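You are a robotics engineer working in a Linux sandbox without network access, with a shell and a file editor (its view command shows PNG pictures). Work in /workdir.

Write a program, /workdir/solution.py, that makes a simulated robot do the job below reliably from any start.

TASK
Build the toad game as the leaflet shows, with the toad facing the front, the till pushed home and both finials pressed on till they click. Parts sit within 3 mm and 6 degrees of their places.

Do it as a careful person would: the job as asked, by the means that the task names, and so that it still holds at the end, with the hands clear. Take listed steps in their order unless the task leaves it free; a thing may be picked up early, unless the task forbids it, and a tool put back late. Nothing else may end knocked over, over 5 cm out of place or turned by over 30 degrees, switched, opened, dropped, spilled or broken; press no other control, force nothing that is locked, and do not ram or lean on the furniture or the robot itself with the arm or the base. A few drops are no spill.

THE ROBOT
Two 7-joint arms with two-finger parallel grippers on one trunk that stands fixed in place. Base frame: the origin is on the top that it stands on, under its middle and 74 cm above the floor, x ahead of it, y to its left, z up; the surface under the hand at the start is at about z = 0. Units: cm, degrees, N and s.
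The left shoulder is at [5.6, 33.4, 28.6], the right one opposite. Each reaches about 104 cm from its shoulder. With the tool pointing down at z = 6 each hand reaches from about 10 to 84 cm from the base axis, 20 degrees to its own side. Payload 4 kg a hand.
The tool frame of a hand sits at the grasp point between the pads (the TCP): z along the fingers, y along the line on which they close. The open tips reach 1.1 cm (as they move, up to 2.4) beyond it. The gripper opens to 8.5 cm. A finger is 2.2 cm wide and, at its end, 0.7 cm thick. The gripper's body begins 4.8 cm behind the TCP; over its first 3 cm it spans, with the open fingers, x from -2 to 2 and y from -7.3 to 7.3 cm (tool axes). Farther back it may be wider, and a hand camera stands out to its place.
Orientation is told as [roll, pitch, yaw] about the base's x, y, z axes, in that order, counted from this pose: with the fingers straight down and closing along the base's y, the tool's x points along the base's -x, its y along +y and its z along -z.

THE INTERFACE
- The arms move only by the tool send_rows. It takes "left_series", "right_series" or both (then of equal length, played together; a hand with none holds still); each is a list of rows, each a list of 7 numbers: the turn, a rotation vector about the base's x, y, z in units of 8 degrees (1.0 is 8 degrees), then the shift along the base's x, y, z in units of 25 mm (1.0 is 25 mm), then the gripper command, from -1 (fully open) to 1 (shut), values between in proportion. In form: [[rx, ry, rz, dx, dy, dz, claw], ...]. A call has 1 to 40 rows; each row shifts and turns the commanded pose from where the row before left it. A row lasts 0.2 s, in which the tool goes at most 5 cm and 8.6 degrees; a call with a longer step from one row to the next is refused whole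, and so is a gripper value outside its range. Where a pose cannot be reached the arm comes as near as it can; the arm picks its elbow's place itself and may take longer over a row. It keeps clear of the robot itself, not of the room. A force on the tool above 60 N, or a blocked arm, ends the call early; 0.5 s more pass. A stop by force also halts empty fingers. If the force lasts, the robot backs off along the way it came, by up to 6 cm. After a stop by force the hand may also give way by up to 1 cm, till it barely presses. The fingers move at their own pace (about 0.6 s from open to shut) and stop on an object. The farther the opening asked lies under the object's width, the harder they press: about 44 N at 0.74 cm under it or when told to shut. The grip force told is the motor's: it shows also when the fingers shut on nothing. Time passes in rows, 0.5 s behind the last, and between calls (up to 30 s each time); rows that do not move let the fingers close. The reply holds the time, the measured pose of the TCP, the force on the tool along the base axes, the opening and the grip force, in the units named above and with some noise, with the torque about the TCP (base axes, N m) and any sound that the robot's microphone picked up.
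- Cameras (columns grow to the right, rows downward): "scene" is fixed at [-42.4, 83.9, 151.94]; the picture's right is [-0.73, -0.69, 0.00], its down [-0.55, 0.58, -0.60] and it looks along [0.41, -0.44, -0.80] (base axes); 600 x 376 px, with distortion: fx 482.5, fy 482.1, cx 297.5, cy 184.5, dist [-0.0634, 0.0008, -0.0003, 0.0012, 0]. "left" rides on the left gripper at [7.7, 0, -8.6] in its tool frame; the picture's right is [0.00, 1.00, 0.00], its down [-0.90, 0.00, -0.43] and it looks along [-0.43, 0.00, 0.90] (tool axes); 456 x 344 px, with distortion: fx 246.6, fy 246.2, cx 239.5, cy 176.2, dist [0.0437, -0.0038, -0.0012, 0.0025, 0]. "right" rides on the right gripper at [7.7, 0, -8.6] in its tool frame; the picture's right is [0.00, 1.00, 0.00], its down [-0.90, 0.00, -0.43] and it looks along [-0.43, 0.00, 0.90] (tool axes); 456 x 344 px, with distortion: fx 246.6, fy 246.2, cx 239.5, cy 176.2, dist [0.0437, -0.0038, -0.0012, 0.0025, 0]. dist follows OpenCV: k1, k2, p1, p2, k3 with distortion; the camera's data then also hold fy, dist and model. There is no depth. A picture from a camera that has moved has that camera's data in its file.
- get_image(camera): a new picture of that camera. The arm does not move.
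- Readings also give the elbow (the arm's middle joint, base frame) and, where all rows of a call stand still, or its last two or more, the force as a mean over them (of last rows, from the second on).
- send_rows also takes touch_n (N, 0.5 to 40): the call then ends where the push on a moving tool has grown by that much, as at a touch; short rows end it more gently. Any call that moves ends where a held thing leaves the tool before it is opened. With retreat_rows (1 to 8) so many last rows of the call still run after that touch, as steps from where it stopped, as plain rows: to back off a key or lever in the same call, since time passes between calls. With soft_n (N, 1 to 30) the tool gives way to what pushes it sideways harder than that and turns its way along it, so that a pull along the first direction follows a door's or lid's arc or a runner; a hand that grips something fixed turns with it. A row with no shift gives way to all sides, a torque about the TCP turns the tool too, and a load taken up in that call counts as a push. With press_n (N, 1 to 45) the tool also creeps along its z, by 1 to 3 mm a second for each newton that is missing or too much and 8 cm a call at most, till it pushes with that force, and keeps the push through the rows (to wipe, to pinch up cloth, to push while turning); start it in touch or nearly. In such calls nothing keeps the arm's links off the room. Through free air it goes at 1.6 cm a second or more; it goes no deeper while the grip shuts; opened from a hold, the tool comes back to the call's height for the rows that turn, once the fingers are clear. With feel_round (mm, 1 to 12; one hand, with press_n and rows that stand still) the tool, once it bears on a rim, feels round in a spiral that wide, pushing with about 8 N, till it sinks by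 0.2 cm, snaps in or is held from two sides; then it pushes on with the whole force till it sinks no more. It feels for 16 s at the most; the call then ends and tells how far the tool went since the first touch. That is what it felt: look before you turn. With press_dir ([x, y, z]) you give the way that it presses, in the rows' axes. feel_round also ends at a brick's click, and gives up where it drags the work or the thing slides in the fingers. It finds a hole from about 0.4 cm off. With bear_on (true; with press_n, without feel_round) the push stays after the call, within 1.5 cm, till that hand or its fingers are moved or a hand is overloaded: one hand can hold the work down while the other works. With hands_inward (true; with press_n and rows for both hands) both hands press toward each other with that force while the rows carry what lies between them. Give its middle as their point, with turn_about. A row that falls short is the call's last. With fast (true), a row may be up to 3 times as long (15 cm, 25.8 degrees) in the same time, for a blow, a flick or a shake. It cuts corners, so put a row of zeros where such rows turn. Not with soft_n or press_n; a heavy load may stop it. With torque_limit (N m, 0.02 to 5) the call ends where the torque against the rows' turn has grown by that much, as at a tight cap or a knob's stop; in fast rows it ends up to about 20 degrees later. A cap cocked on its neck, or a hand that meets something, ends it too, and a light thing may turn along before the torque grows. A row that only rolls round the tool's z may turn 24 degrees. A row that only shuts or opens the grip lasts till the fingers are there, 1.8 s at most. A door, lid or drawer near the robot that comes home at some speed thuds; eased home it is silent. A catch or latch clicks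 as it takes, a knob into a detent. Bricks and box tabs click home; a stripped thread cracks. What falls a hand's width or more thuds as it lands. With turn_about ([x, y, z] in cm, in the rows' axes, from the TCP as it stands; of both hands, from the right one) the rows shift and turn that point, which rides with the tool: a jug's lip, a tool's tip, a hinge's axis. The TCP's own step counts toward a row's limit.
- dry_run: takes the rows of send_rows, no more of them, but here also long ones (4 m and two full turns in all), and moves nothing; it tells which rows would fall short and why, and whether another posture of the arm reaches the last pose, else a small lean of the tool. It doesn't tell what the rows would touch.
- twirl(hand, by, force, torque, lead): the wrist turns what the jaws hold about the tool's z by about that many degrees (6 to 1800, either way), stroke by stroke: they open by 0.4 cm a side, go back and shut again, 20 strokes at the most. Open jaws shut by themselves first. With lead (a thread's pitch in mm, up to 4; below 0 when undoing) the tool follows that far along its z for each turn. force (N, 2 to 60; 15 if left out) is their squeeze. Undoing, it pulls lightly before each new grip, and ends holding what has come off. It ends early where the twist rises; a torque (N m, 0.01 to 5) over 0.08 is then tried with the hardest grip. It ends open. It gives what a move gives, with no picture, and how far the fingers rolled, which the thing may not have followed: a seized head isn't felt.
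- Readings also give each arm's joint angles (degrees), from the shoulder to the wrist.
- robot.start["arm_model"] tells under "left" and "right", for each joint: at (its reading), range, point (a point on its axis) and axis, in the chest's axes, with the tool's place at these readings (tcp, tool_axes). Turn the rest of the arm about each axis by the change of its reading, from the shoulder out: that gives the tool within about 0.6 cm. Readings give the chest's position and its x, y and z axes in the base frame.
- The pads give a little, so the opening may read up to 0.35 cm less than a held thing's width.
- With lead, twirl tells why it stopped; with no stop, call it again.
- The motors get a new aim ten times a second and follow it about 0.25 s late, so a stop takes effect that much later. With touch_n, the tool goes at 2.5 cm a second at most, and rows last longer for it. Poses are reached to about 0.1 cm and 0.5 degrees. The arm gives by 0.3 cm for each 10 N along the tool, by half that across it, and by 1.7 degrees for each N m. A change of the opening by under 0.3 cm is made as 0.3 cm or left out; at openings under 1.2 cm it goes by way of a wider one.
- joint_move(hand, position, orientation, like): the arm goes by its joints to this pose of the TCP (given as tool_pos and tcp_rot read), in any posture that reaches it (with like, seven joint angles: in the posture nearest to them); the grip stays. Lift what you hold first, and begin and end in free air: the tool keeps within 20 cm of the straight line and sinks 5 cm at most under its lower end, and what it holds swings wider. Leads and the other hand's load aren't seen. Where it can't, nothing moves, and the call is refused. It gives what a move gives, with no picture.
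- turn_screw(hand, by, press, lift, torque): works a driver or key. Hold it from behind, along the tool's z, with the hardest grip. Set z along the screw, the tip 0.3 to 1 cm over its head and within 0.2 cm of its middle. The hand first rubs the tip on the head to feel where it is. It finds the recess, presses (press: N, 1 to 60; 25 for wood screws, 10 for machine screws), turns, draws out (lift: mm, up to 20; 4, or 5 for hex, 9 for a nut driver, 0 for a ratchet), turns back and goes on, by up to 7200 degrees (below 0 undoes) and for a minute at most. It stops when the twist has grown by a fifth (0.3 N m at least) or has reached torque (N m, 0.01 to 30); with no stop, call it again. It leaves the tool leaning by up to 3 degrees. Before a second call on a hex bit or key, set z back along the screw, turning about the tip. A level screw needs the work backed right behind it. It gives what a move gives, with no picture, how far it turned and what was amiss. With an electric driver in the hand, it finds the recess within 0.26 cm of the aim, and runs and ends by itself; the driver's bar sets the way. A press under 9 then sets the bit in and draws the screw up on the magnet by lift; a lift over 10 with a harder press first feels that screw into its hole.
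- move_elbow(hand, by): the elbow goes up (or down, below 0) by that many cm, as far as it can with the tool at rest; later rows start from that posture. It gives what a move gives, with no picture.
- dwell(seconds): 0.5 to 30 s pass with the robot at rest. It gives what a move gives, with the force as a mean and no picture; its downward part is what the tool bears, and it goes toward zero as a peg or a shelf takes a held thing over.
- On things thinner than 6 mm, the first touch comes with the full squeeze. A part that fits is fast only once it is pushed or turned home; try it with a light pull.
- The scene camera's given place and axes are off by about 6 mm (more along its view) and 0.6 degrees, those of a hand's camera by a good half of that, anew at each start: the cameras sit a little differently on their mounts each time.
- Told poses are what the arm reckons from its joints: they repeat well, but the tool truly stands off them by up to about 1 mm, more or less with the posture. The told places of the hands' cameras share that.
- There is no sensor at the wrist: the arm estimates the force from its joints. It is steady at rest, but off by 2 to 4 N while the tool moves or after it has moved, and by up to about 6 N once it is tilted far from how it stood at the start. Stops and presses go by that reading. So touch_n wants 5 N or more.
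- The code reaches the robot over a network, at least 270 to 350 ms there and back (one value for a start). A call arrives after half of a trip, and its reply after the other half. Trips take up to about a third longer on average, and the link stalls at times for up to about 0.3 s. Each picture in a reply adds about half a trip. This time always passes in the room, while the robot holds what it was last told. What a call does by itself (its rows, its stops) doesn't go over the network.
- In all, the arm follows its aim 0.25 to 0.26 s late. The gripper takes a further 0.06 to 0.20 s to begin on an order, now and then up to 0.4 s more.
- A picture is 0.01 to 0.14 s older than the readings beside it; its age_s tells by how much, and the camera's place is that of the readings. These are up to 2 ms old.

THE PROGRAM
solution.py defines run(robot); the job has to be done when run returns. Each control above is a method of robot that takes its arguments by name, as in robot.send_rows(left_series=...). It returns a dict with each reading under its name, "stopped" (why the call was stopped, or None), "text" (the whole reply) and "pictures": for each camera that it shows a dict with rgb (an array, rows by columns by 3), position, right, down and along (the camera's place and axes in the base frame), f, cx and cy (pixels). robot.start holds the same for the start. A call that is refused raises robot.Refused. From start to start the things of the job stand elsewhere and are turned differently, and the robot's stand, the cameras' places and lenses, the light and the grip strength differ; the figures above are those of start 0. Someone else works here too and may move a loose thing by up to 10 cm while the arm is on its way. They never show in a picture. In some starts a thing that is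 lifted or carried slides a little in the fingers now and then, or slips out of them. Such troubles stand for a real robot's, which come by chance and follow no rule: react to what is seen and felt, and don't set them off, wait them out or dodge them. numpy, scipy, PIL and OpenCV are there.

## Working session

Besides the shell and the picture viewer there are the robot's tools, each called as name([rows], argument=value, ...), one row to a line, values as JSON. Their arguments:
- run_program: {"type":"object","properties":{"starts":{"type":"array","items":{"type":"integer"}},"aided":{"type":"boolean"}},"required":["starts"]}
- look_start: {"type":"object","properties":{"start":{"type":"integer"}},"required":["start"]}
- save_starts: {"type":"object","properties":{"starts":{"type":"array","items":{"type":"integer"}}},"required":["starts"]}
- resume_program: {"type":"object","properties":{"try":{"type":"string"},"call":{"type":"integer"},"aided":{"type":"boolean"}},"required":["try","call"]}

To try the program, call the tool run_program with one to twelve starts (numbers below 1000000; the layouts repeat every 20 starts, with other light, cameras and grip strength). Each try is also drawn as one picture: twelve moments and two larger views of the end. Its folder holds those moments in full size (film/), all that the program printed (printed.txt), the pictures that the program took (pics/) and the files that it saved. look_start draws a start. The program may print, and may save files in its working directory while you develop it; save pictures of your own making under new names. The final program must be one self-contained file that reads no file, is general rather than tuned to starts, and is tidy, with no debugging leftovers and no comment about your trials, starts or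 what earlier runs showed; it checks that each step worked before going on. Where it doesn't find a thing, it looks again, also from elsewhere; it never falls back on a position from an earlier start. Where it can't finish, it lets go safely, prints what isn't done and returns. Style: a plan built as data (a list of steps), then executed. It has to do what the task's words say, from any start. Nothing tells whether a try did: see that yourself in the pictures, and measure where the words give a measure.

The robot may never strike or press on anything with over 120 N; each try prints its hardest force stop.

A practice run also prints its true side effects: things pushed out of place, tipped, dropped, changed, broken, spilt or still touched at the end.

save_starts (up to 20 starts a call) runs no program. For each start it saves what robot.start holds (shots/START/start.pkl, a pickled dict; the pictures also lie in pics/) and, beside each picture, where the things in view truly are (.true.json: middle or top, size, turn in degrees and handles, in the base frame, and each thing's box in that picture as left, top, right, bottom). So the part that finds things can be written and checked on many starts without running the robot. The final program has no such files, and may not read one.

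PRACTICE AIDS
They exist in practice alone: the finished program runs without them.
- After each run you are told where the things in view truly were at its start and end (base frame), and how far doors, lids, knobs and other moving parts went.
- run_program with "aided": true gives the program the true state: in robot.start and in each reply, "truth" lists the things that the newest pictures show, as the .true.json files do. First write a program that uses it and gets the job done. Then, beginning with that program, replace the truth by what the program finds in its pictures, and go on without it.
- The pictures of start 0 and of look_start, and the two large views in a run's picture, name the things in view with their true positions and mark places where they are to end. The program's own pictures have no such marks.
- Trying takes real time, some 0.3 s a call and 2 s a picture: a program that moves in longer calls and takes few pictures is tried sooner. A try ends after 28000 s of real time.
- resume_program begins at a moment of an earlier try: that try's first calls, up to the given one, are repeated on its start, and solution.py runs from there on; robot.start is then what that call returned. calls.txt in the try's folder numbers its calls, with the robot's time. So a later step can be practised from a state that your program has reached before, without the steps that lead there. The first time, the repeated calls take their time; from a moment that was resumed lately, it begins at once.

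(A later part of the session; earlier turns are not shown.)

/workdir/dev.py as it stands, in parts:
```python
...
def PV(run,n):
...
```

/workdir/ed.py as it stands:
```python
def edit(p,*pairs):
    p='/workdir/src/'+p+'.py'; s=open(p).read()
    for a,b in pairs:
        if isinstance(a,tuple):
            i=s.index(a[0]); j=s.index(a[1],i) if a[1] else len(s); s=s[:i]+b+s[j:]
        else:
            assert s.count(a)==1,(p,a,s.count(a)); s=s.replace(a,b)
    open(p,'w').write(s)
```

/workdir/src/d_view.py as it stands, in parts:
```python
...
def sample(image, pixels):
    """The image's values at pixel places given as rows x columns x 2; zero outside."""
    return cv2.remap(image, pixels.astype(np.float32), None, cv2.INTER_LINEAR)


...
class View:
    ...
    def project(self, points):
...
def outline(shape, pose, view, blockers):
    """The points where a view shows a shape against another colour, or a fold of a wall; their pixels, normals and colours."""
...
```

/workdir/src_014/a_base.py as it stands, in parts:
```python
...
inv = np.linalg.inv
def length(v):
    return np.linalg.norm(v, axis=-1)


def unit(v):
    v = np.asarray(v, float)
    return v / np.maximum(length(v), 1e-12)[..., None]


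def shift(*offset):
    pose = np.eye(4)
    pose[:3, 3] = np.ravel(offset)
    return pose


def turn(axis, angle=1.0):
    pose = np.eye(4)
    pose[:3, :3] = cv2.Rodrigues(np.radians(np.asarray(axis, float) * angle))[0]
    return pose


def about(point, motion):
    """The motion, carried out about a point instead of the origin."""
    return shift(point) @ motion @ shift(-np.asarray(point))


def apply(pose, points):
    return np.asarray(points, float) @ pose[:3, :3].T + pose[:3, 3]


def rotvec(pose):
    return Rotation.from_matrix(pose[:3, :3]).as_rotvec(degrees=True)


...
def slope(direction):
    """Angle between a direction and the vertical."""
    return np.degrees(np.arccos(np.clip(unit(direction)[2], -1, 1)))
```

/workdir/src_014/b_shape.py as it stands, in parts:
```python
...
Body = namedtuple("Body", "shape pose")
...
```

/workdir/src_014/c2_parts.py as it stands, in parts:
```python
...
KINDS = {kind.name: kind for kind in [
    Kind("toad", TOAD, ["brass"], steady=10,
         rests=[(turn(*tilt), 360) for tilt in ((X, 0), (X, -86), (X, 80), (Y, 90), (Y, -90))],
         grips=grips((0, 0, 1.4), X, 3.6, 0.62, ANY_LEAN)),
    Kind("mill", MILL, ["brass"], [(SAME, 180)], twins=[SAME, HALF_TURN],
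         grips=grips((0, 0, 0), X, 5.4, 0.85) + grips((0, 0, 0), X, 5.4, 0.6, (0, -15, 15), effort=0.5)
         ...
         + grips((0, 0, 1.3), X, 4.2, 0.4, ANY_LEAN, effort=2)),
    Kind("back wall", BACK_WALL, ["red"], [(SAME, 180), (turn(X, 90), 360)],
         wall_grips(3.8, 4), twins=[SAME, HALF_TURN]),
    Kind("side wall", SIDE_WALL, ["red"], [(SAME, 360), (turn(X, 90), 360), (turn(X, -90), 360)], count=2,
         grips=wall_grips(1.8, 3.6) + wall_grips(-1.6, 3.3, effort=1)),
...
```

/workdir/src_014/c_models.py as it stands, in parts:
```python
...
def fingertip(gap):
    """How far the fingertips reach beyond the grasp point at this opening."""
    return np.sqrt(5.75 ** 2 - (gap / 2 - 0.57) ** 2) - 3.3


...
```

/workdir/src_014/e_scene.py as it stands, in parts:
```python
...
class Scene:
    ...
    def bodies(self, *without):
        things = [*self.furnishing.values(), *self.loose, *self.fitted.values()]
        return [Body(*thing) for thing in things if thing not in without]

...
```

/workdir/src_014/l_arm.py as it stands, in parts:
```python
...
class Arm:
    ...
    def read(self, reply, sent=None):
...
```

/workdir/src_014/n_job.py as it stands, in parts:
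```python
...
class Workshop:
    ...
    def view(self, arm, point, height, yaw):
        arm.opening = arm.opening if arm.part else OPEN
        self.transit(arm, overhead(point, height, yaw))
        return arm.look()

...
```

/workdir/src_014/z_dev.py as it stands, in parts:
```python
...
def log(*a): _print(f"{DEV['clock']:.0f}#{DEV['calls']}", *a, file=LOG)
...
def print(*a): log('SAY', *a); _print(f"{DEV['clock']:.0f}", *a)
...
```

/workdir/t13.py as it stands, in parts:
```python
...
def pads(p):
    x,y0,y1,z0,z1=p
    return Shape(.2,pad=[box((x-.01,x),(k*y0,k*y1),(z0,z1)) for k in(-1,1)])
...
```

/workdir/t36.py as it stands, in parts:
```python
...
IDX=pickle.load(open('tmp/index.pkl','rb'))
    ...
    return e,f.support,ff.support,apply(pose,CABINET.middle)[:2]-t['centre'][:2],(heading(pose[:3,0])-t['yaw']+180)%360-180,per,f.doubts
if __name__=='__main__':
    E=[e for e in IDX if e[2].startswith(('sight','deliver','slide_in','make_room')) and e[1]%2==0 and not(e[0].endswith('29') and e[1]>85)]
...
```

View /workdir/tmp/a.png

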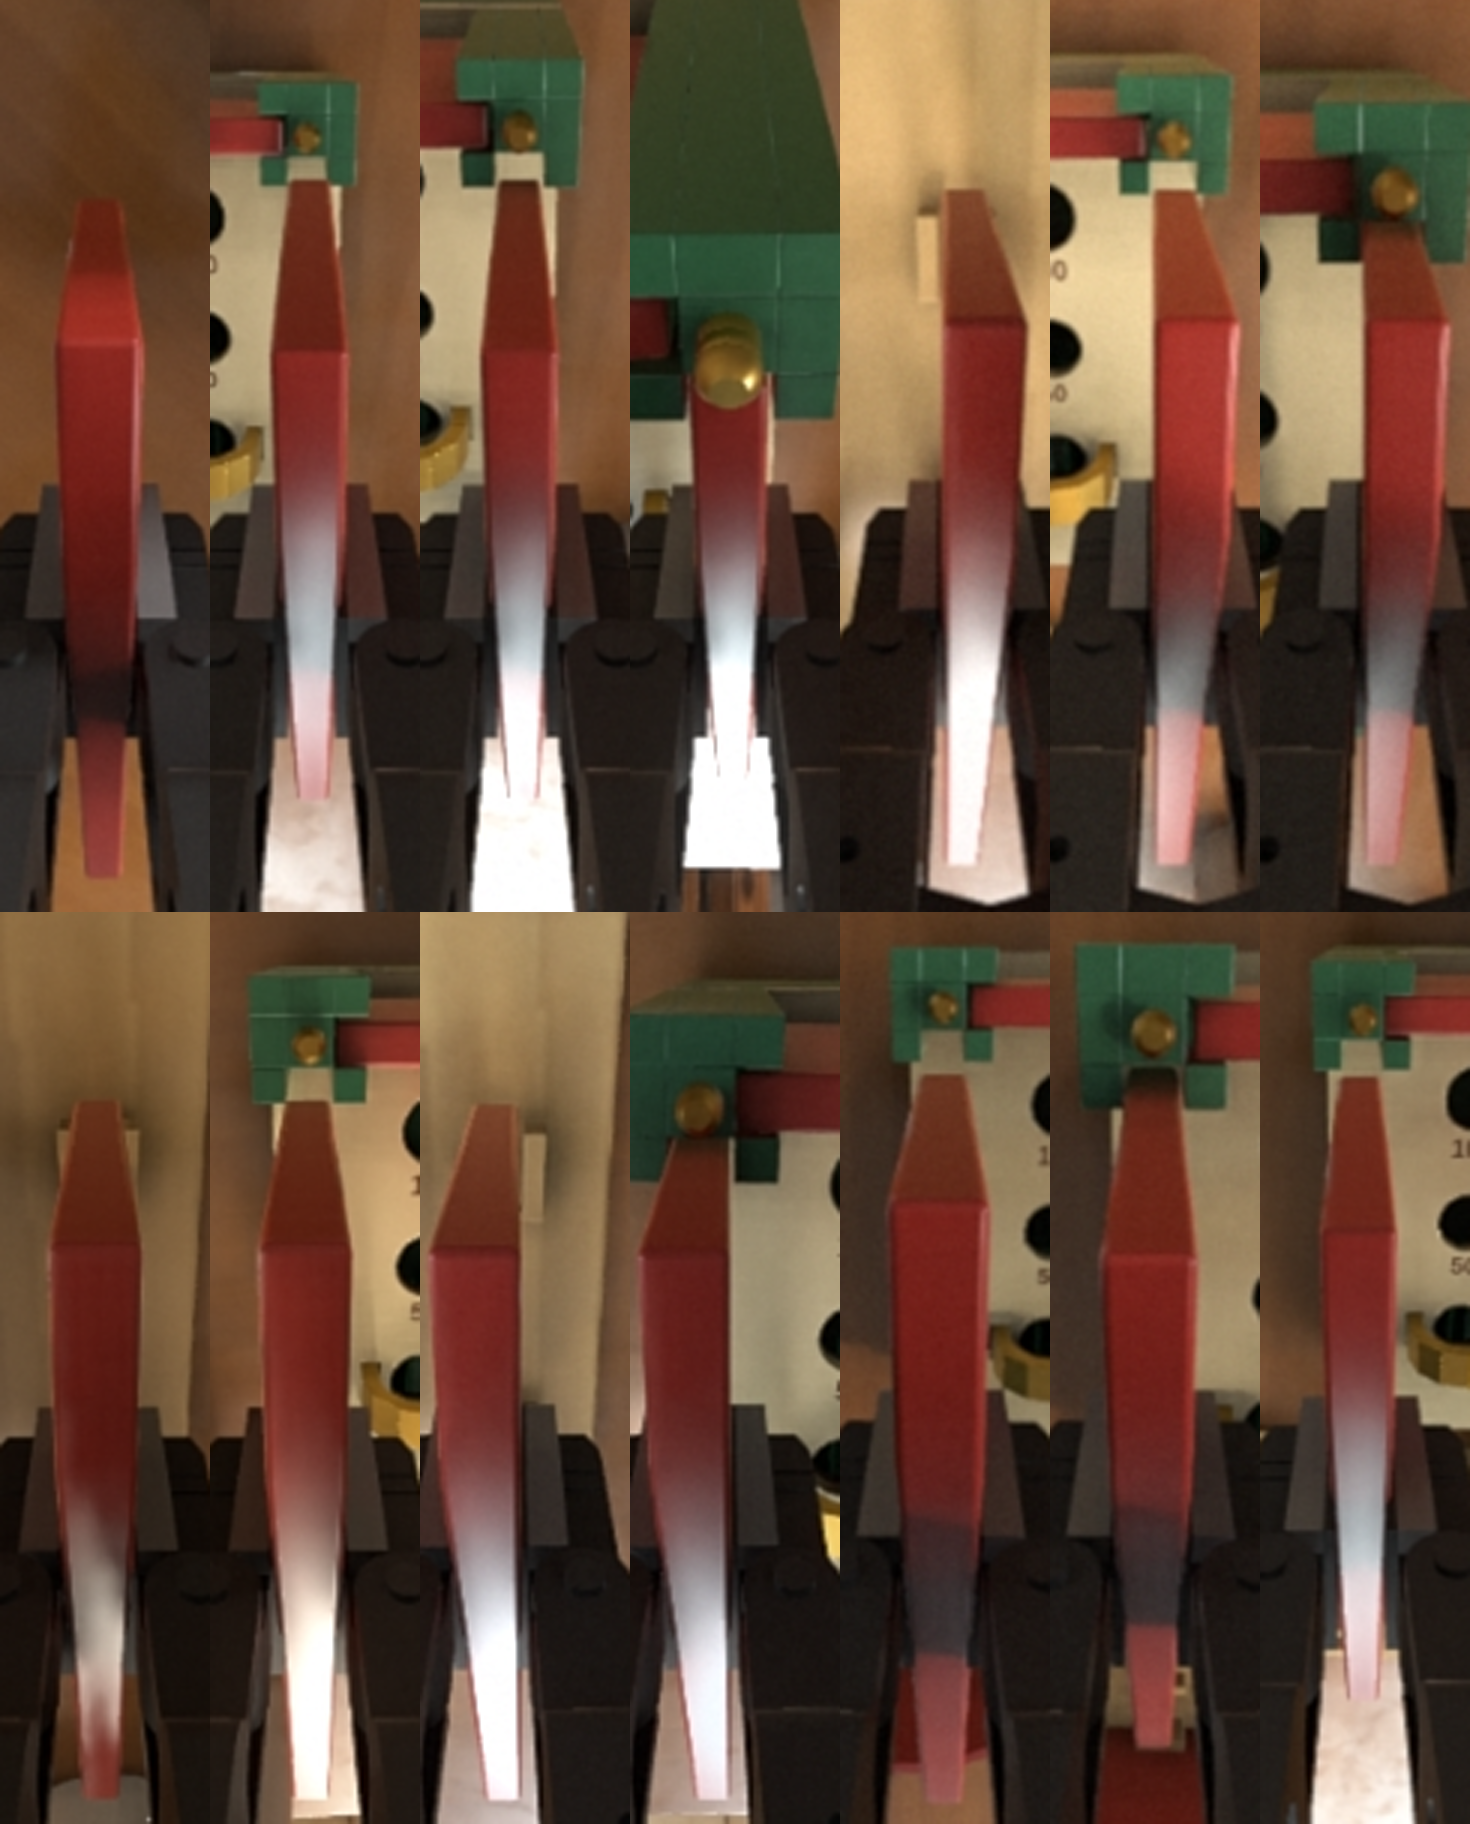

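```bash
cd /workdir; cat > t40.py <<'E'
from t36 import *
from scipy.ndimage import gaussian_filter1d
CORN={'side wall':[(7.4,0,0,1),(7.4,0,7.6,0),(-7.4,0,2.85,1)],'back wall':[(9.4,0,0,1),(9.4,0,7.65,0)]}
def profile(view,pose,corner,free_end,middle):
    """merit of the corner for each bearing"""
    eye=apply(inv(pose),view.eye); ray=corner-eye; across=unit(np.cross(ray,Y)); across*=np.sign(across@(corner-middle))
    pixel=length(ray)/view.focal[1]; steps=np.arange(-70,70.1,.5)*pixel
    pts=corner+steps[None,:,None]*across+np.array([-.7,-.6,-.2,-.1,0,.1,.2,.6,.7])[:,None,None]*Y
    col=np.log(sample(view.light,view.project(apply(pose,pts)))+.02)
    left,mid,right=col[:2].mean(0),col[2:7].mean(0),col[7:].mean(0)
    def rise(c): return length(np.roll(c,-2,0)-np.roll(c,2,0))
    merit=rise(mid)
    if free_end:
        stands=np.minimum(length(mid-left),length(mid-right))
        u=np.roll(stands,5)-np.roll(stands,-5)
        merit=np.sqrt(np.maximum(merit-.7*np.minimum(rise(left),rise(right)),0)*np.clip(u+.02,0,None))
    return eye,ray,across,steps,merit/(merit+(.15 if free_end else .08))
def track(name,view,held,width=.8,dbg=None):
    sh=KINDS[name].shape; pose=view.tool@held; pads=apply(inv(held),(0,0,fingertip(width)-.8))
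    dx,dz,pv=np.meshgrid(np.arange(-.4,.41,.04),np.arange(-3,.61,.04),np.radians(np.arange(-16,16.1,.25)),indexing='ij',sparse=True)
    total=-.35*np.log1p((dx/.08)**2)-.1*np.log1p((dz/.1)**2+(np.degrees(pv)/1)**2)
    parts=[]
    for *c,fe in CORN[name]:
        c=np.array(c,float); eye,ray,across,steps,merit=profile(view,pose,c,fe,sh.middle)
        a=c-pads; x=pads[0]+dx+a[0]*np.cos(pv)+a[2]*np.sin(pv)-eye[0]; z=pads[2]+dz-a[0]*np.sin(pv)+a[2]*np.cos(pv)-eye[2]
        s=(x*across[0]+z*across[2])/(x*ray[0]+z*ray[2])*(ray[0]**2+ray[2]**2)
        parts.append(np.interp(s,steps,merit,0,0)); total=total+parts[-1]
        if dbg is not None: dbg.append(merit)
    i=np.unravel_index(total.argmax(),total.shape); d=(dx[i[0],0,0],dz[0,i[1],0],np.degrees(pv[0,0,i[2]]))
    return held@about(pads,shift(d[0],0,d[1])@turn(Y,d[2])),d,[p[i] for p in parts]
def carry(E):
    out=f'{E[0][0][-7:]} {E[0][4][:4]} #{E[0][1]}'; errs=[]
    for k,e in enumerate(E):
        v=PV(e[0],e[1]); name,tool,w=v.d['held']; sh=KINDS[name].shape
        if k==0: held=inv(tool)
        held,d,m=track(name,v,held); T=v.tool@held
        t=min([t for t in v.d['truth'] if name in t['name']],key=lambda t:length(apply(T,sh.middle)-t['centre']))
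        er=T[:3,:3].T@(t['centre']-apply(T,sh.middle)); te=slope(T[:3,2])-t['tilt']; errs.append((er[0],er[2],te,*m))
        out+=f" [{d[0]:.2f} {d[1]:.2f} {d[2]:.1f}|{er[2]:.1f} {te:.0f}|"+''.join(str(int(10*x)) for x in m)+']'
    return out.replace('0.','.').replace('-.00','0').replace('.00','0'),errs
def carries(kind):
    C=[]
    for e in IDX:
        if e[4]==kind:
            if e[2].startswith('pick_up'): C.append([])
            C[-1].append(e)
    return C
if __name__=='__main__':
    R=Pool(2).map(carry,carries(sys.argv[1]))
    for o,er in R:
        er=np.array(er)
        if np.abs(er[:,1]).max()>.27 or np.abs(er[:,2]).max()>1.3 or len(sys.argv)>2: print(o)
    A=np.vstack([r[1] for r in R]); print(len(A),A.mean(0).round(2),A.std(0).round(2),np.abs(A).max(0).round(2))
E
time OMP_NUM_THREADS=1 python t40.py "side wall"
```

```text
_start0 side #39 [0 .28 -12.8|-1.7 12|797] [0 .04 -.5|-1.8 13|858] [0 -1.12 7.3|-.9 6|896] [0 -1.40 15.8|-.0 11|787] [0 -.32 -5.0|.4 5|786] [0 -.28 1.2|.7 7|686] [0 0 -1.0|.7 6|148]
_start0 side #48 [.04 -.04 .0|.0 0|777] [.04 -.08 -.2|.1 0|777] [0 0 .0|.1 1|787] [-.04 .48 2.0|-.4 2|688] [0 0 .0|-.5 2|787] [0 0 .0|-.4 2|587] [0 -.28 -2.8|-.0 1|179]
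_start4 side #39 [0 0 -.2|.0 0|677] [-.08 -.04 .5|.1 -0|777] [.12 -.04 -.5|.1 -0|886] [-.04 .20 1.0|-.1 1|787] [.04 -.12 -.8|.1 0|687] [0 -.68 9.0|.4 10|788] [0 -.04 -3.7|.6 5|189]
_start4 side #48 [.04 .28 1.5|-.3 1|658] [0 -.28 -1.0|.0 -0|886] [.04 0 -.2|-.0 0|886] [0 .60 .2|-.6 -0|787] [0 -.52 -1.5|-.1 0|887] [0 .56 1.2|-.7 0|786] [0 -.64 -2.0|-.0 0|887] [-.04 0 .2|.0 0|486] [.04 0 -.5|.1 0|886] [-.04 .04 .2|-.0 0|586]
_start4 side #61 [0 .04 -.5|.0 0|878] [0 .12 -14.5|-.3 13|893] [0 -.52 12.0|-.2 1|896] [0 .44 -13.5|-.2 14|794] [0 -.20 13.0|-.5 1|796] [0 -.04 -.5|-.3 1|587] [-.04 0 .2|-.3 1|786] [.08 0 -1.0|-.3 2|787] [-.08 -.04 .5|-.3 1|786] [.04 0 -.5|-.3 1|786] [0 .08 11.0|-.7 9|787] [-.04 -.08 .5|-.7 10|477] [0 .48 -3.0|-1.0 7|288]
start22 side #36 [0 -.64 -1.8|.0 -1|887] [0 -.04 .2|-.7 -1|375] [0 -.08 -.2|-.7 2|375] [0 .40 1.5|-1.2 4|775] [-.04 .52 -13.0|-1.2 9|799] [0 -.44 11.8|-1.1 0|698] [0 -.84 -1.0|-.2 1|879] [0 -.48 3.7|.1 2|589] [0 0 .0|.2 3|178]
start22 side #47 [0 -.04 .2|.0 0|878] [0 .44 1.8|-.5 -0|777] [0 -.52 -15.8|.5 12|892] [.04 .28 16.0|-.3 2|757] [.12 .08 .0|-.3 0|487] [.08 -.32 -1.5|.0 0|688] [-.04 .08 1.5|.0 1|689]
start22 side #57 [-.04 .04 -.2|-.0 1|688] [0 -2.16 -7.5|1.1 3|886] [.04 -.04 -.5|1.2 -4|870] [0 .04 .5|1.1 -3|770] [0 .04 15.5|.5 12|780] [0 -.08 7.8|.3 23|188] [0 .04 -.8|.2 22|228]
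start27 side #35 [.04 0 .0|-.0 0|787] [0 -.04 .5|.0 0|876] [0 -.04 .0|.1 0|876] [0 0 .0|.1 1|675] [0 -.88 5.5|.8 6|689] [0 .08 -1.0|.8 3|889] [0 -.12 1.8|.8 8|288]
start29 side #35 [0 .08 -.2|.0 1|778] [0 0 .2|.0 0|888] [0 .12 -11.5|.2 11|895] [-.04 -.04 11.8|-.1 0|798] [0 0 .0|-.1 0|088] [0 -.08 .2|-.0 0|799] [-.04 0 -.5|.0 0|279]
start30 side #37 [-.08 -.04 .0|.1 0|487] [.04 -.04 .0|.1 1|875] [0 -1.28 13.0|.9 14|497] [0 .08 -2.5|1.0 11|777] [.04 .60 -6.0|.5 4|788] [0 -.04 1.0|.5 6|388] [.04 0 -.5|.5 5|688] [0 .04 -.5|.6 5|288] [0 .16 -.8|.4 4|079]
start30 side #48 [0 0 .0|.0 0|785] [0 -.08 .2|.1 0|986] [0 .40 -13.0|.1 13|992] [0 .12 14.0|-.4 1|696] [0 0 .0|-.4 1|687] [0 .04 .2|-.5 1|087] [0 -.20 -3.0|-.2 1|089]
start32 side #56 [0 0 .0|.0 0|888] [.08 -.04 .0|.0 0|668] [0 0 .5|.1 0|058] [-.04 -10 6.5|.9 7|698] [0 .08 2.2|.6 8|588] [0 0 .5|.7 8|778] [0 0 .0|.8 5|269]
start34 side #35 [0 .44 1.5|-.5 1|578] [.04 0 .2|-.5 2|868] [0 -1.32 1.5|.5 12|488] [0 -.20 1.2|.6 14|687] [0 -.08 -5.8|.9 8|789] [0 -.52 3.5|1.3 11|489] [-.04 0 -1.0|1.3 10|239]
start34 side #45 [0 .04 -.2|-.0 0|787] [0 -.08 .5|.0 0|985] [0 0 .0|.0 1|076] [.04 -.04 -.2|.1 0|669] [0 -1.04 8.0|.9 8|789] [0 0 -.8|.9 8|589] [-.04 .12 -1.8|.8 5|289]
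start34 side #54 [0 -.04 .0|.0 1|888] [-.04 -.08 .8|.1 0|687] [0 -.04 -.2|.2 0|087] [0 0 .0|.1 1|887] [0 .40 1.2|-.3 1|588] [-.08 0 .8|-.4 3|688] [0 0 .0|-.3 3|788] [0 .04 -.8|-.3 1|488]
start36 side #44 [0 .16 1.0|-.2 1|879] [-.04 .04 .2|-.3 1|786] [0 .12 -11.8|.1 11|894] [0 -.12 11.2|-.2 -1|697] [.08 -.04 -.8|-.1 1|488] [0 0 .0|-.2 1|788] [-.04 .04 .0|-.2 0|289]
start38 side #35 [.04 -.08 .2|.1 1|668] [0 0 .0|.0 -1|868] [0 -1.48 11.8|1.2 12|498] [0 .08 .2|1.1 13|598] [.04 .04 -.2|1.0 12|289] [0 0 .5|1.0 13|779]
start38 side #44 [0 -.04 -.2|.0 0|768] [0 0 .0|.0 0|979] [-.04 .12 1.2|-.1 1|468] [-.04 .04 .2|-.2 1|568] [.04 .04 -.5|-.3 1|679] [0 0 .0|-.2 1|379]
start38 side #53 [0 .04 -.2|-.1 0|687] [0 .04 .0|-.1 0|879] [0 -1.80 14.5|1.2 15|298] [0 .52 -3.2|.7 11|588] [0 .40 -2.2|.4 8|788] [0 -2.08 14.5|2.0 23|778]
start38 side #62 [0 0 .0|.0 0|667] [-.04 0 -.2|-.0 0|979] [0 0 .2|-.0 -0|067] [.08 .04 -.8|-.1 -1|867] [0 .32 1.0|-.3 0|769] [0 0 .0|-.3 -0|279]
start38 side #71 [0 0 .0|.1 0|777] [0 .04 -.5|-.1 0|869] [0 -1.40 11.5|1.0 11|398] [0 0 .2|1.0 11|699] [0 -.28 2.0|1.1 13|489] [-.16 -.04 -.5|1.2 13|669]
start38 side #80 [0 -.04 -.5|.1 0|788] [0 0 .0|.0 1|869] [0 -1.36 12.0|.9 12|498] [0 0 .0|1.0 12|689] [0 0 .2|1.0 12|389] [-.04 .04 -.8|1.0 11|779] [0 0 .8|.9 13|378] [-.04 -.24 1.0|1.2 13|768]
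start38 side #91 [0 -.04 -.2|.1 0|798] [0 0 -.2|.0 0|879] [0 -1.44 12.0|1.0 12|498] [0 0 .0|1.1 13|698] [0 .60 -6.0|.7 6|895] [0 0 3.7|.5 10|279]
start38 side #100 [0 -.04 -.5|.1 0|799] [0 0 .0|.1 -0|979] [0 -1.44 12.5|1.0 13|299] [.04 .32 -1.8|.8 10|699] [0 .60 -3.2|.3 8|779] [0 -.20 2.0|.4 10|279]
start38 side #109 [0 -.04 -.2|.1 0|799] [0 .04 .0|.0 0|869] [0 -1.44 11.8|1.0 12|499] [0 0 .0|1.0 12|799] [.04 .08 -.2|1.0 11|289] [-.08 0 .5|1.0 12|559] [0 .60 -6.5|.6 6|189]
start38 side #119 [-.04 0 -.2|.0 0|597] [0 0 .5|-.0 -0|969] [-.08 .08 1.0|-.2 1|769] [0 .04 -.5|-.2 1|569] [0 0 .0|-.2 1|769] [0 -1.24 8.2|.7 9|788] [0 .52 -3.2|.4 6|779] [0 0 .5|.4 6|389] [0 0 .0|.3 6|189] [0 .32 -4.8|.1 4|288] [0 .04 -2.2|.2 3|089] [0 0 -2.8|.2 3|089]
262 [-0.07  0.13  3.38  0.59  0.81  0.81] [0.19 0.51 4.98 0.26 0.11 0.15] [ 1.09  2.04 23.4   0.93  0.97  0.97]
real	0m6.759s
user	0m10.909s
sys	0m0.392s
```

```bash
cd /workdir; cat > t41.py <<'E'
from t36 import *
from t40 import carries
PAR=dict(side=3,change=.12,sx=.12,k=.12,slack=3,red=0)
for a in sys.argv[2:]:
    if '=' in a: PAR[a.split('=')[0]]=float(a.split('=')[1])
def track(name,view,first,last,width=.8):
    sh=KINDS[name].shape; pads=np.array((0,0,fingertip(width)-.8))
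    def place(v): return about(pads,shift(v[0],0,v[1])@turn(Y,v[2]))@first
    points,pixels,normals,colours=outline(sh,view.tool@place(last),view,[*view.hand,*view.scene.bodies(view.part)])
    logs=np.log(view.light+.02); maps=[]
    for dx,dy in (1,0),(0,1):
        g=length(cv2.Sobel(logs,-1,dx,dy)/4); maps.append(g/(g+PAR['k']))
    maps[0]=cv2.dilate(maps[0],np.ones((1,int(PAR['slack'])),np.uint8))
    cross=np.abs(normals[:,1])>.7
    w=np.where(cross,1/4,PAR['side']/max(1,(~cross).sum()))
    local=apply(first,points)-pads; best=np.array(last)
    for steps,counts in ((.1,.1,.5),(2,25,30)),((.03,.025,.125),(4,6,6)):
        H=best+np.stack(np.meshgrid(*[np.arange(-n,n+1)*s for s,n in zip(steps,counts)]),-1).reshape(-1,3)
        c,s=np.cos(np.radians(H[:,2:])),np.sin(np.radians(H[:,2:]))
        P=np.stack([H[:,:1]+c*local[:,0]+s*local[:,2],0*c+local[:,1],H[:,1:2]-s*local[:,0]+c*local[:,2]],-1)+pads
        px=view.project(apply(view.tool,P))
        M=np.where(cross,sample(maps[1],px),sample(maps[0],px))
        total=M@w-PAR['change']*np.log1p((((H-last)/(.1,.1,1))**2).sum(1))-.1*(H[:,0]/PAR['sx'])**2-(H[:,1]<-.3)
        i=total.argmax(); best=H[i]
    return place(best),best,(M[i][cross].mean(),M[i][~cross].mean(),cross.sum()/10)
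def carry(E):
    out=f'{E[0][0][-7:]} {E[0][4][:4]} #{E[0][1]}'; errs=[]
    for k,e in enumerate(E):
        v=PV(e[0],e[1]); name,tool,w=v.d['held']; sh=KINDS[name].shape
        if k==0: first=inv(tool); d=np.zeros(3)
        v.part=min(v.scene.loose,key=lambda p:length(p.middle-apply(v.tool@inv(tool),sh.middle)))
        held,d,m=track(name,v,first,d,w); T=v.tool@held
        t=min([t for t in v.d['truth'] if name in t['name']],key=lambda t:length(apply(T,sh.middle)-t['centre']))
        er=T[:3,:3].T@(t['centre']-apply(T,sh.middle)); te=slope(T[:3,2])-t['tilt']; errs.append((er[0],er[2],te,*m))
        out+=f" [{d[0]:.2f} {d[1]:.2f} {d[2]:.1f}|{er[2]:.1f} {te:.0f}|"+''.join(str(int(10*x)) for x in m)+']'
    return out.replace('0.','.').replace('-.00','0').replace('.00','0'),errs
if __name__=='__main__':
    R=Pool(2).map(carry,carries(sys.argv[1])); bad=0
    for o,er in R:
        er=np.array(er)
        if np.abs(er[:,1]).max()>.3 or np.abs(er[:,2]).max()>1.5:
            bad+=1
            if 'q' not in sys.argv: print(o)
    A=np.vstack([r[1] for r in R]); print(sys.argv[2:],bad,len(R),A.mean(0).round(2),A.std(0).round(2),np.abs(A).max(0).round(2)[:3])
E
time OMP_NUM_THREADS=1 python t41.py "side wall" | cut -c1-330
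```

```text
/workdir/t41.py:25: RuntimeWarning: Mean of empty slice.
  return place(best),best,(M[i][cross].mean(),M[i][~cross].mean(),cross.sum()/10)
numpy/_core/_methods.py:144: RuntimeWarning: invalid value encountered in divide
  ret = ret.dtype.type(ret / rcount)
/workdir/t41.py:25: RuntimeWarning: Mean of empty slice.
  return place(best),best,(M[i][cross].mean(),M[i][~cross].mean(),cross.sum()/10)
numpy/_core/_methods.py:144: RuntimeWarning: invalid value encountered in divide
  ret = ret.dtype.type(ret / rcount)
multiprocessing.pool.RemoteTraceback: 
"""
Traceback (most recent call last):
  File "/workdir/t41.py", line 35, in carry
    out+=f" [{d[0]:.2f} {d[1]:.2f} {d[2]:.1f}|{er[2]:.1f} {te:.0f}|"+''.join(str(int(10*x)) for x in m)+']'
                                                                     ~~~~~~~^^^^^^^^^^^^^^^^^^^^^^^^^^^
  File "/workdir/t41.py", line 35, in <genexpr>
    out+=f" [{d[0]:.2f} {d[1]:.2f} {d[2]:.1f}|{er[2]:.1f} {te:.0f}|"+''.join(str(int(10*x)) for x in m)+']'
                                                                                 ~~~^^^^^^
ValueError: cannot convert float NaN to integer
"""

The above exception was the direct cause of the following exception:

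Traceback (most recent call last):
  File "/workdir/t41.py", line 38, in <module>
    R=Pool(2).map(carry,carries(sys.argv[1])); bad=0
ValueError: cannot convert float NaN to integer

real	0m33.024s
user	0m44.364s
sys	0m6.730s
```

```bash
cd /workdir; sed -i 's/(M\[i\]\[cross\].mean(),M\[i\]\[~cross\].mean()/(M[i][cross].sum()\/max(1,cross.sum()),M[i][~cross].sum()\/max(1,(~cross).sum())/' t41.py; time OMP_NUM_THREADS=1 python t41.py "side wall" | cut -c1-330
```

```text
_start4 side #61 [-.03 -.05 .4|-.0 0|788] [.07 0 .9|-.6 -1|888] [.07 .03 1.0|-.5 1|888] [.07 .03 1.0|-.6 1|788] [.07 .05 1.2|-.6 1|888] [.04 .05 1.5|-.5 -0|788] [.07 .08 1.9|-.5 1|888] [.04 .10 2.0|-.5 1|788] [.04 .15 2.1|-.4 1|888] [.01 .15 2.1|-.5 1|784] [.01 .15 2.1|-.4 1|784] [.01 .18 2.2|-.4 1|884] [.01 .18 2.2|-.4 1|090]
start22 side #36 [.07 .30 1.5|-.3 -1|898] [.04 1.45 4.1|.1 -0|6912] [.04 1.45 4.1|.1 -1|6912] [.04 1.45 4.1|.0 -0|6912] [.04 1.45 4.1|.1 0|694] [.04 1.53 2.4|.2 -1|794] [.04 1.53 2.4|.2 1|694] [-.02 1.50 1.6|.1 -1|898] [-.02 1.48 1.4|.1 0|994]
start27 side #44 [0 .03 -.5|-.1 0|898] [0 .03 -.5|-.0 0|888] [0 .03 -.5|.0 -0|888] [-.03 .03 -.8|.0 -0|788] [-.03 .03 -.8|.0 -0|784] [-.03 .03 -1.0|-.0 0|784] [-.03 .03 -1.0|-.0 2|080]
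start36 side #35 [.03 .08 -.2|.1 0|7912] [0 .05 -.1|.0 0|7812] [0 .05 -.1|.0 0|888] [-.07 .30 3.6|-.3 -1|888] [-.07 .30 3.6|-.3 -0|784] [-.03 .35 4.0|-.3 0|888] [-.03 .35 4.1|-.2 0|994]
start38 side #119 [-.07 -.02 -.1|.0 0|788] [-.04 -.02 -.4|-.1 -0|798] [-.04 -.02 -.4|-.1 0|798] [-.04 0 .4|-.0 0|698] [-.04 0 .1|-.1 0|788] [-.01 0 .2|-.1 -0|684] [-.01 -.02 .2|-.1 -0|698] [-.01 -.02 .1|-.0 0|798] [-.01 -.02 .1|-.1 -0|694] [-.01 -.02 .4|-.1 3|481] [-.01 .05 2.6|.0 1|885] [.02 .15 4.1|.1 2|984]
[] 5 37 [0.02 0.   0.22 0.73 0.9  0.71] [0.1  0.13 0.48 0.2  0.02 0.31] [0.3  0.59 2.56]
real	0m57.427s
user	1m25.146s
sys	0m13.179s
```

```bash
cd /workdir; python - <<'E'
s=open('t41.py').read()
s=s.replace("[*view.hand,*view.scene","[view.hand[0],Body(view.hand[1].shape,view.tool@shift(0,0,-.35)),*view.scene")
s=s.replace("logs=np.log(view.light+.02)","logs=np.log(view.light+PAR['o'])").replace("red=0","o=.02")
s=s.replace("((.1,.1,.5),(2,25,30))","((.1,.1,.5),(1,22,24))")
open('t41.py','w').write(s)
E
for p in "" "k=.3" "k=.3 o=.05" "k=.3 side=6" "k=.3 side=6 slack=1" "k=.5 side=6 slack=2 change=.08"; do OMP_NUM_THREADS=1 python t41.py "side wall" q $p; done
```

```text
['q'] 3 37 [0.03 0.03 0.16 0.75 0.9  0.83] [0.1  0.08 0.41 0.16 0.02 0.33] [0.27 0.4  2.56]
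['q', 'k=.3'] 3 37 [0.03 0.05 0.16 0.6  0.79 0.84] [0.1  0.08 0.41 0.15 0.04 0.32] [0.27 0.33 2.56]
['q', 'k=.3', 'o=.05'] 1 37 [0.03 0.05 0.16 0.54 0.74 0.84] [0.1  0.07 0.39 0.15 0.06 0.32] [0.23 0.27 2.56]
['q', 'k=.3', 'side=6'] 4 37 [0.04 0.1  0.15 0.59 0.79 0.85] [0.1  0.2  0.68 0.16 0.04 0.32] [0.27 1.23 3.96]
['q', 'k=.3', 'side=6', 'slack=1'] 18 37 [0.06 0.21 0.33 0.59 0.73 0.89] [0.11 0.24 0.88 0.16 0.05 0.33] [0.29 1.23 4.15]
['q', 'k=.5', 'side=6', 'slack=2', 'change=.08'] 17 37 [0.05 0.23 0.43 0.48 0.68 0.87] [0.1  0.26 0.91 0.16 0.05 0.33] [0.29 1.28 3.96]
```

```bash
cd /workdir; for p in "k=.3 o=.05 side=1.5" "k=.3 o=.05 side=2 change=.08" "k=.2 o=.08 side=2.5 slack=4"; do OMP_NUM_THREADS=1 python t41.py "side wall" $p | cut -c1-300; done; OMP_NUM_THREADS=1 python t41.py "back wall" k=.3 o=.05 side=3 | cut -c1-300;  OMP_NUM_THREADS=1 python t41.py "till" k=.3 o=.05 side=3 | cut -c1-300
```

```text
_start4 side #61 [-.06 0 .2|.0 0|568] [.07 .08 1.1|-.5 -1|668] [.10 .45 2.5|-.1 0|5712] [.03 .55 2.5|-.0 0|579] [0 .57 2.2|-.0 0|5712] [-.03 .62 2.8|.1 -1|5710] [-.03 .62 2.8|.1 0|5712] [-.03 .62 3.1|.1 0|4712] [-.03 .62 3.1|.1 0|5712] [-.03 .62 3.2|.1 0|578] [-.03 .62 3.2|.1 0|678] [-.03 .65 3.4|.1
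start22 side #57 [-.07 -.03 .0|-.0 0|4512] [-.10 1.23 4.4|.1 -0|5712] [-.10 1.23 4.4|.1 -0|4712] [-.07 1.25 4.5|.1 0|378] [-.07 1.25 4.5|.1 0|278] [0 .93 -4.8|-.6 12|954] [.03 1.03 -3.8|-.5 11|854]
start36 side #35 [.03 .05 -.4|.0 0|5712] [0 .05 -.1|.0 0|5612] [0 .05 -.1|.0 0|668] [-.03 .15 3.5|-.5 -1|568] [-.03 .15 3.5|-.5 -0|464] [.03 .28 4.4|-.3 0|668] [.03 .28 4.5|-.3 0|774]
start38 side #119 [-.07 -.02 -.1|.0 0|558] [-.07 -.02 -.2|-.1 -0|578] [-.07 0 -.2|-.1 0|578] [-.03 0 .5|-.0 0|378] [-.03 -.03 .2|-.1 0|578] [0 -.03 .2|-.1 -0|374] [0 -.03 .2|-.1 -0|478] [0 -.03 .2|-.0 -0|578] [0 -.03 .1|-.1 -0|578] [0 -.03 .2|-.1 3|171] [0 .03 2.6|.0 1|775] [.03 .10 4.5|.1 2|874]
['k=.3', 'o=.05', 'side=1.5'] 4 37 [0.02 0.02 0.23 0.55 0.73 0.84] [0.1  0.1  1.06 0.15 0.06 0.33] [ 0.27  0.59 11.86]
start22 side #57 [-.07 -.03 .0|-.0 0|4512] [-.10 1.23 4.4|.1 -0|5712] [-.10 1.28 4.5|.2 -0|4812] [-.07 1.25 4.5|.1 0|378] [-.04 1.23 4.6|.1 0|278] [-.01 .95 -4.9|-.6 12|954] [.02 1.10 -3.8|-.4 11|954]
start38 side #119 [-.07 -.02 -.1|.0 0|558] [-.07 -.02 -.2|-.1 -0|578] [-.07 0 -.2|-.1 0|578] [.03 .08 1.2|.1 1|378] [-.01 -.05 .4|-.1 0|578] [-.01 -.02 .1|-.1 -0|578] [-.01 -.02 .2|-.1 -0|274] [-.01 0 .1|.0 0|578] [-.01 0 .0|-.1 0|578] [-.01 .03 .5|-.1 2|171] [-.01 .10 2.5|.1 2|874] [.02 .18 4.1|.1 
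['k=.3', 'o=.05', 'side=2', 'change=.08'] 2 37 [0.03 0.04 0.24 0.55 0.73 0.84] [0.1  0.09 1.07 0.15 0.06 0.33] [ 0.26  0.57 11.98]
_start4 side #61 [-.03 -.05 .4|-.0 0|578] [.07 .03 1.0|-.5 -1|668] [.10 .48 2.6|-.0 1|6712] [.04 .53 2.5|-.0 0|578] [.01 .58 2.4|-.0 0|5712] [-.02 .60 2.8|.1 -1|678] [-.02 .60 2.8|.1 0|6712] [-.02 .60 3.2|.1 0|5712] [-.02 .60 3.2|.1 0|6712] [-.02 .60 3.2|.0 0|678] [-.02 .60 3.2|.1 0|678] [-.02 .63 3
start32 side #56 [.03 -.03 .1|.0 0|6812] [.03 .03 -.2|.0 0|5812] [.03 .03 -.2|.1 0|6812] [0 .05 -.4|.1 0|4812] [0 .08 -.4|.0 -0|488] [-.03 .05 .0|.1 -0|588] [-.03 .05 .0|.3 5|288]
start36 side #35 [.03 .08 -.2|.1 0|5812] [0 .05 -.1|.0 0|5612] [0 .05 -.1|.0 0|668] [-.03 .20 3.6|-.4 -1|568] [-.03 .20 3.6|-.4 -0|564] [.03 .28 4.4|-.3 0|678] [0 .28 4.4|-.3 0|774]
start38 side #119 [-.07 -.02 -.1|.0 0|568] [-.07 -.02 -.2|-.1 -0|588] [-.07 -.02 -.4|-.1 0|588] [-.03 -.02 .4|-.0 0|388] [-.03 -.02 .2|-.1 0|578] [0 -.02 .2|-.1 -0|374] [0 -.02 .2|-.1 -0|578] [0 -.02 .2|-.0 -0|588] [0 -.02 .1|-.1 -0|688] [0 -.02 .4|-.1 3|171] [0 .03 2.6|.0 1|775] [.03 .10 4.5|.1 2|8
['k=.2', 'o=.08', 'side=2.5', 'slack=4'] 4 37 [0.02 0.03 0.17 0.59 0.78 0.84] [0.1  0.08 0.48 0.15 0.06 0.32] [0.24 0.53 4.52]
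['k=.3', 'o=.05', 'side=3'] 0 12 [0.08 0.03 0.13 0.52 0.71 0.57] [0.09 0.07 0.51 0.24 0.04 0.3 ] [0.23 0.2  1.39]multiprocessing.pool.RemoteTraceback: 
"""
Traceback (most recent call last):
  File "/workdir/t41.py", line 32, in carry
    held,d,m=track(name,v,first,d,w); T=v.tool@held
             ~~~~~^^^^^^^^^^^^^^^^^^
  File "/workdir/t41.py", line 22, in track
    M=np.where(cross,sample(maps[1],px),sample(maps[0],px))
                     ~~~~~~^^^^^^^^^^^^
  File "d_view", line 41, in sample
    if R is None: out.append((n,None,shift(t['centre']))); continue
       ^^^^^^^^^^^^^^^^^^^^^^^^^^^^^^^^^^^^^^^^^^^^^^^^^^^^^^^^^^^^
cv2.error: OpenCV(4.12.0) /io/opencv/modules/imgproc/src/imgwarp.cpp:1703: error: (-215:Assertion failed) !_map1.empty() in function 'remap'

"""

The above exception was the direct cause of the following exception:

Traceback (most recent call last):
  File "/workdir/t41.py", line 38, in <module>
    R=Pool(2).map(carry,carries(sys.argv[1])); bad=0
cv2.error: OpenCV(4.12.0) /io/opencv/modules/imgproc/src/imgwarp.cpp:1703: error: (-215:Assertion failed) !_map1.empty() in function 'remap'
```

```bash
cd /workdir; python - <<'E'
s=open('t41.py').read()
s=s.replace("k=.12","k=.3").replace("o=.02","o=.05")
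s=s.replace("w=np.where(cross,1/4,","if not len(points): return place(last),last,(0,0,0)\n    w=np.where(cross,3/max(12,cross.sum()),")
s=s.replace("(M[i][cross].sum()","(M[i][cross].sum()").replace("cross.sum()/10)","M[i]@w/w.sum())")
open('t41.py','w').write(s)
E
OMP_NUM_THREADS=1 python t41.py "till" | cut -c1-400;  sed -i 's/>.3 or/>.25 or/' t41.py; OMP_NUM_THREADS=1 python t41.py "side wall" | cut -c1-400
```

```text
_start0 till #71 [0 -.10 .1|.3 -9|233]
_start0 till #75 [-.07 0 -.8|-.0 1|656] [-.07 .03 -.9|-.1 1|545] [-.07 .03 -.9|-.0 -1|333] [-.07 0 -.8|-.1 1|565] [-.07 0 -.8|-.1 1|655] [-.07 0 -.8|-.2 1|555] [-.07 .03 -.9|-.0 1|656] [-.07 .03 -.9|-.1 1|444] [-.07 .03 -.9|-.0 1|666] [-.07 .03 -.9|-.1 1|455] [-.04 .07 .2|-.2 -3|645] [-.07 .07 .9|-.3 -4|455] [-.10 .10 2.4|-.1 -1|655] [-.10 .08 3.0|-.1 -2|454] [-.10 .08 2.9|-.1 -1|655] [-.10 .08 2.
start29 till #82 [.03 .08 -.4|.2 1|555] [.03 .10 -.1|.2 -1|455] [0 .12 -.1|.2 -0|354] [0 .15 .0|.2 1|455] [0 .15 .0|.2 -0|000] [.07 .28 -.8|-3.5 -60|222] [.01 .33 -.9|-3.4 -60|222] [.04 .35 -1.0|-3.4 -60|222] [.01 .35 -1.0|-3.4 -60|222] [.01 .38 -1.2|-3.4 -61|232] [-.02 .38 -1.2|-3.4 -60|322] [-.02 .43 -1.4|-3.4 -73|222]
[] 3 13 [-0.01 -0.36 -6.93  0.49  0.5   0.5 ] [ 0.08  1.08 19.58  0.16  0.16  0.15] [ 0.16  3.46 72.85]
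start22 side #36 [.03 .58 2.0|-.0 -1|576] [.03 1.48 4.1|.1 -0|476] [.03 1.48 4.1|.1 -1|476] [.03 1.48 4.1|.1 -0|375] [.03 1.48 4.1|.1 0|376] [.06 1.55 2.6|.2 -1|487] [.03 1.55 2.4|.3 1|376] [-.01 1.45 1.5|.1 -1|787] [-.01 1.45 1.4|.1 0|888]
start32 side #56 [.03 -.03 .1|.0 0|677] [.03 .03 -.2|.0 0|586] [.03 .03 -.2|.1 0|586] [0 .05 -.4|.1 0|476] [0 .08 -.4|.0 -0|486] [.03 .10 -.9|.1 -0|476] [.03 .18 -3.4|.3 1|386]
start38 side #119 [-.04 -.02 .1|.0 0|465] [-.07 -.02 -.1|-.0 -0|576] [-.07 0 -.2|-.1 0|576] [-.03 0 .5|-.0 0|375] [-.03 -.03 .2|-.1 0|576] [0 -.02 .2|-.1 -0|376] [0 -.02 .2|-.1 -0|476] [0 -.02 .2|-.0 -0|576] [0 -.02 .1|-.1 -0|576] [0 -.02 .4|-.1 3|176] [0 .05 2.8|.1 1|777] [.03 .10 4.5|.1 2|877]
[] 3 37 [0.03 0.05 0.16 0.54 0.74 0.67] [0.1  0.07 0.39 0.15 0.06 0.06] [0.23 0.27 2.56]
```

```bash
cd /workdir; python - <<'E'
from ed import edit
edit('d_view',('''def calibrate(camera''','''def follow_wall(shape, view, held, pads, blockers):
    """A wall's pose in the tool frame, in which it may have slid or pivoted; and how well the view supports it.

    The hand sees it edge on, with glare along it: the edges across it fix the pose, those along it only check it.
    """
    points, _, normals, _ = outline(shape, view.tool @ held, view, blockers)
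    if len(points) < 8:
        return held, 0
    logs, across = np.log(view.light + 0.05), np.abs(normals[:, 1]) > 0.7
    rises = [length(cv2.Sobel(logs, -1, *order)) for order in ((0, 1), (1, 0))]
    rows, columns = (rise / (rise + 1.2) for rise in rises)
    columns = cv2.dilate(columns, np.ones((1, 3), np.uint8))
    weights = np.where(across, 0.25, 3 / max(1, np.sum(~across)))
    best = np.zeros(3)
    for spans in (np.s_[-0.2:0.21:0.1, -0.4:2.6:0.1, -12:12.1:0.5], np.s_[-0.12:0.13:0.03, -0.15:0.16:0.025, -0.75:0.8:0.125]):
        trials = best + np.mgrid[spans].reshape(3, -1).T
        pivots = Rotation.from_rotvec(trials[:, 2:] * Y, degrees=True).as_matrix()
        moved = (apply(held, points) - pads) @ pivots.transpose(0, 2, 1) + pads + (trials[:, :2] @ [X, Z])[:, None]
        pixels = view.project(apply(view.tool, moved))
        support = np.where(across, sample(rows, pixels), sample(columns, pixels)) @ weights
        doubt = 0.12 * np.log1p(np.sum((trials * (10, 10, 1)) ** 2, axis=1)) + 7 * trials[:, 0] ** 2
        best = trials[np.argmax(support - doubt)]
    return about(pads, shift(best[0], 0, best[1]) @ turn(Y, best[2])) @ held, support.max() / weights.sum()


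def calibrate(camera'''))
E
cat > t42.py <<'E'
from t36 import *
from t40 import carries
def carry(E):
    out=f'{E[0][0][-7:]} {E[0][4][:4]} #{E[0][1]}'; errs=[]
    for k,e in enumerate(E):
        v=PV(e[0],e[1]); name,tool,w=v.d['held']; sh=KINDS[name].shape
        if k==0: first=held=inv(tool)
        v.part=min(v.scene.loose,key=lambda p:length(p.middle-apply(v.tool@inv(tool),sh.middle)))
        bl=[view for view in [v.hand[0],Body(v.hand[1].shape,v.tool@shift(0,0,-.35))]]+v.scene.bodies(v.part)
        held,m=follow_wall(sh,v,held,np.array((0,0,fingertip(w)-.8)),bl); T=v.tool@held
        t=min([t for t in v.d['truth'] if name in t['name']],key=lambda t:length(apply(T,sh.middle)-t['centre']))
        er=T[:3,:3].T@(t['centre']-apply(T,sh.middle)); te=slope(T[:3,2])-t['tilt']; errs.append((er[0],er[2],te,m))
        d=apply(held,sh.middle)-apply(first,sh.middle)
        out+=f" [{d[0]:.2f} {d[2]:.2f} {rotvec(held@inv(first))[1]:.1f}|{er[2]:.1f} {te:.0f}|{m:.1f}]"
    return out.replace('0.','.').replace('-.00','0').replace('.00','0'),errs
if __name__=='__main__':
  for kind in 'side wall','back wall':
    R=Pool(2).map(carry,carries(kind)); bad=0
    for o,er in R:
        er=np.array(er)
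        if np.abs(er[:,1]).max()>.27 or np.abs(er[:,2]).max()>1.5:
            bad+=1; print(o)
    A=np.vstack([r[1] for r in R]); print(bad,len(R),A.mean(0).round(2),A.std(0).round(2),np.abs(A).max(0).round(2)[:3],np.sort(A[:,3])[:5].round(2))
E
time OMP_NUM_THREADS=1 python t42.py | cut -c1-400
```

```text
start21 side #35 [.06 .03 .2|-.0 0|.7] [.06 .03 .2|.0 -0|.7] [.06 .03 .2|.1 -0|.7] [.11 .11 1.0|.1 -1|.7] [.11 .11 1.0|.1 1|.7] [.14 .10 .8|.1 1|.8] [.14 .09 .5|.2 2|.7]
start38 side #119 [-.04 -.02 .1|.0 0|.6] [-.07 -.03 -.1|-.0 -0|.7] [-.07 -.01 -.2|-.1 0|.7] [-.13 .04 -.2|.0 1|.6] [-.13 .04 -.4|-.0 1|.6] [-.12 .05 -.6|-.0 1|.7] [-.12 .08 -.5|.0 1|.6] [-.12 .08 -.5|.1 1|.7] [-.12 .11 -.5|.0 1|.7] [-.13 .15 -.1|.1 3|.7] [-.14 .27 2.1|.2 2|.8] [-.12 .41 3.9|.2 2|.8]
2 37 [0.03 0.05 0.19 0.67] [0.1  0.07 0.43 0.06] [0.21 0.27 3.06] [0.52 0.52 0.53 0.53 0.55]
0 12 [0.07 0.03 0.09 0.69] [0.1  0.07 0.52 0.05] [0.24 0.23 1.39] [0.57 0.58 0.59 0.59 0.61]
real	0m31.840s
user	0m54.152s
sys	0m6.692s
```

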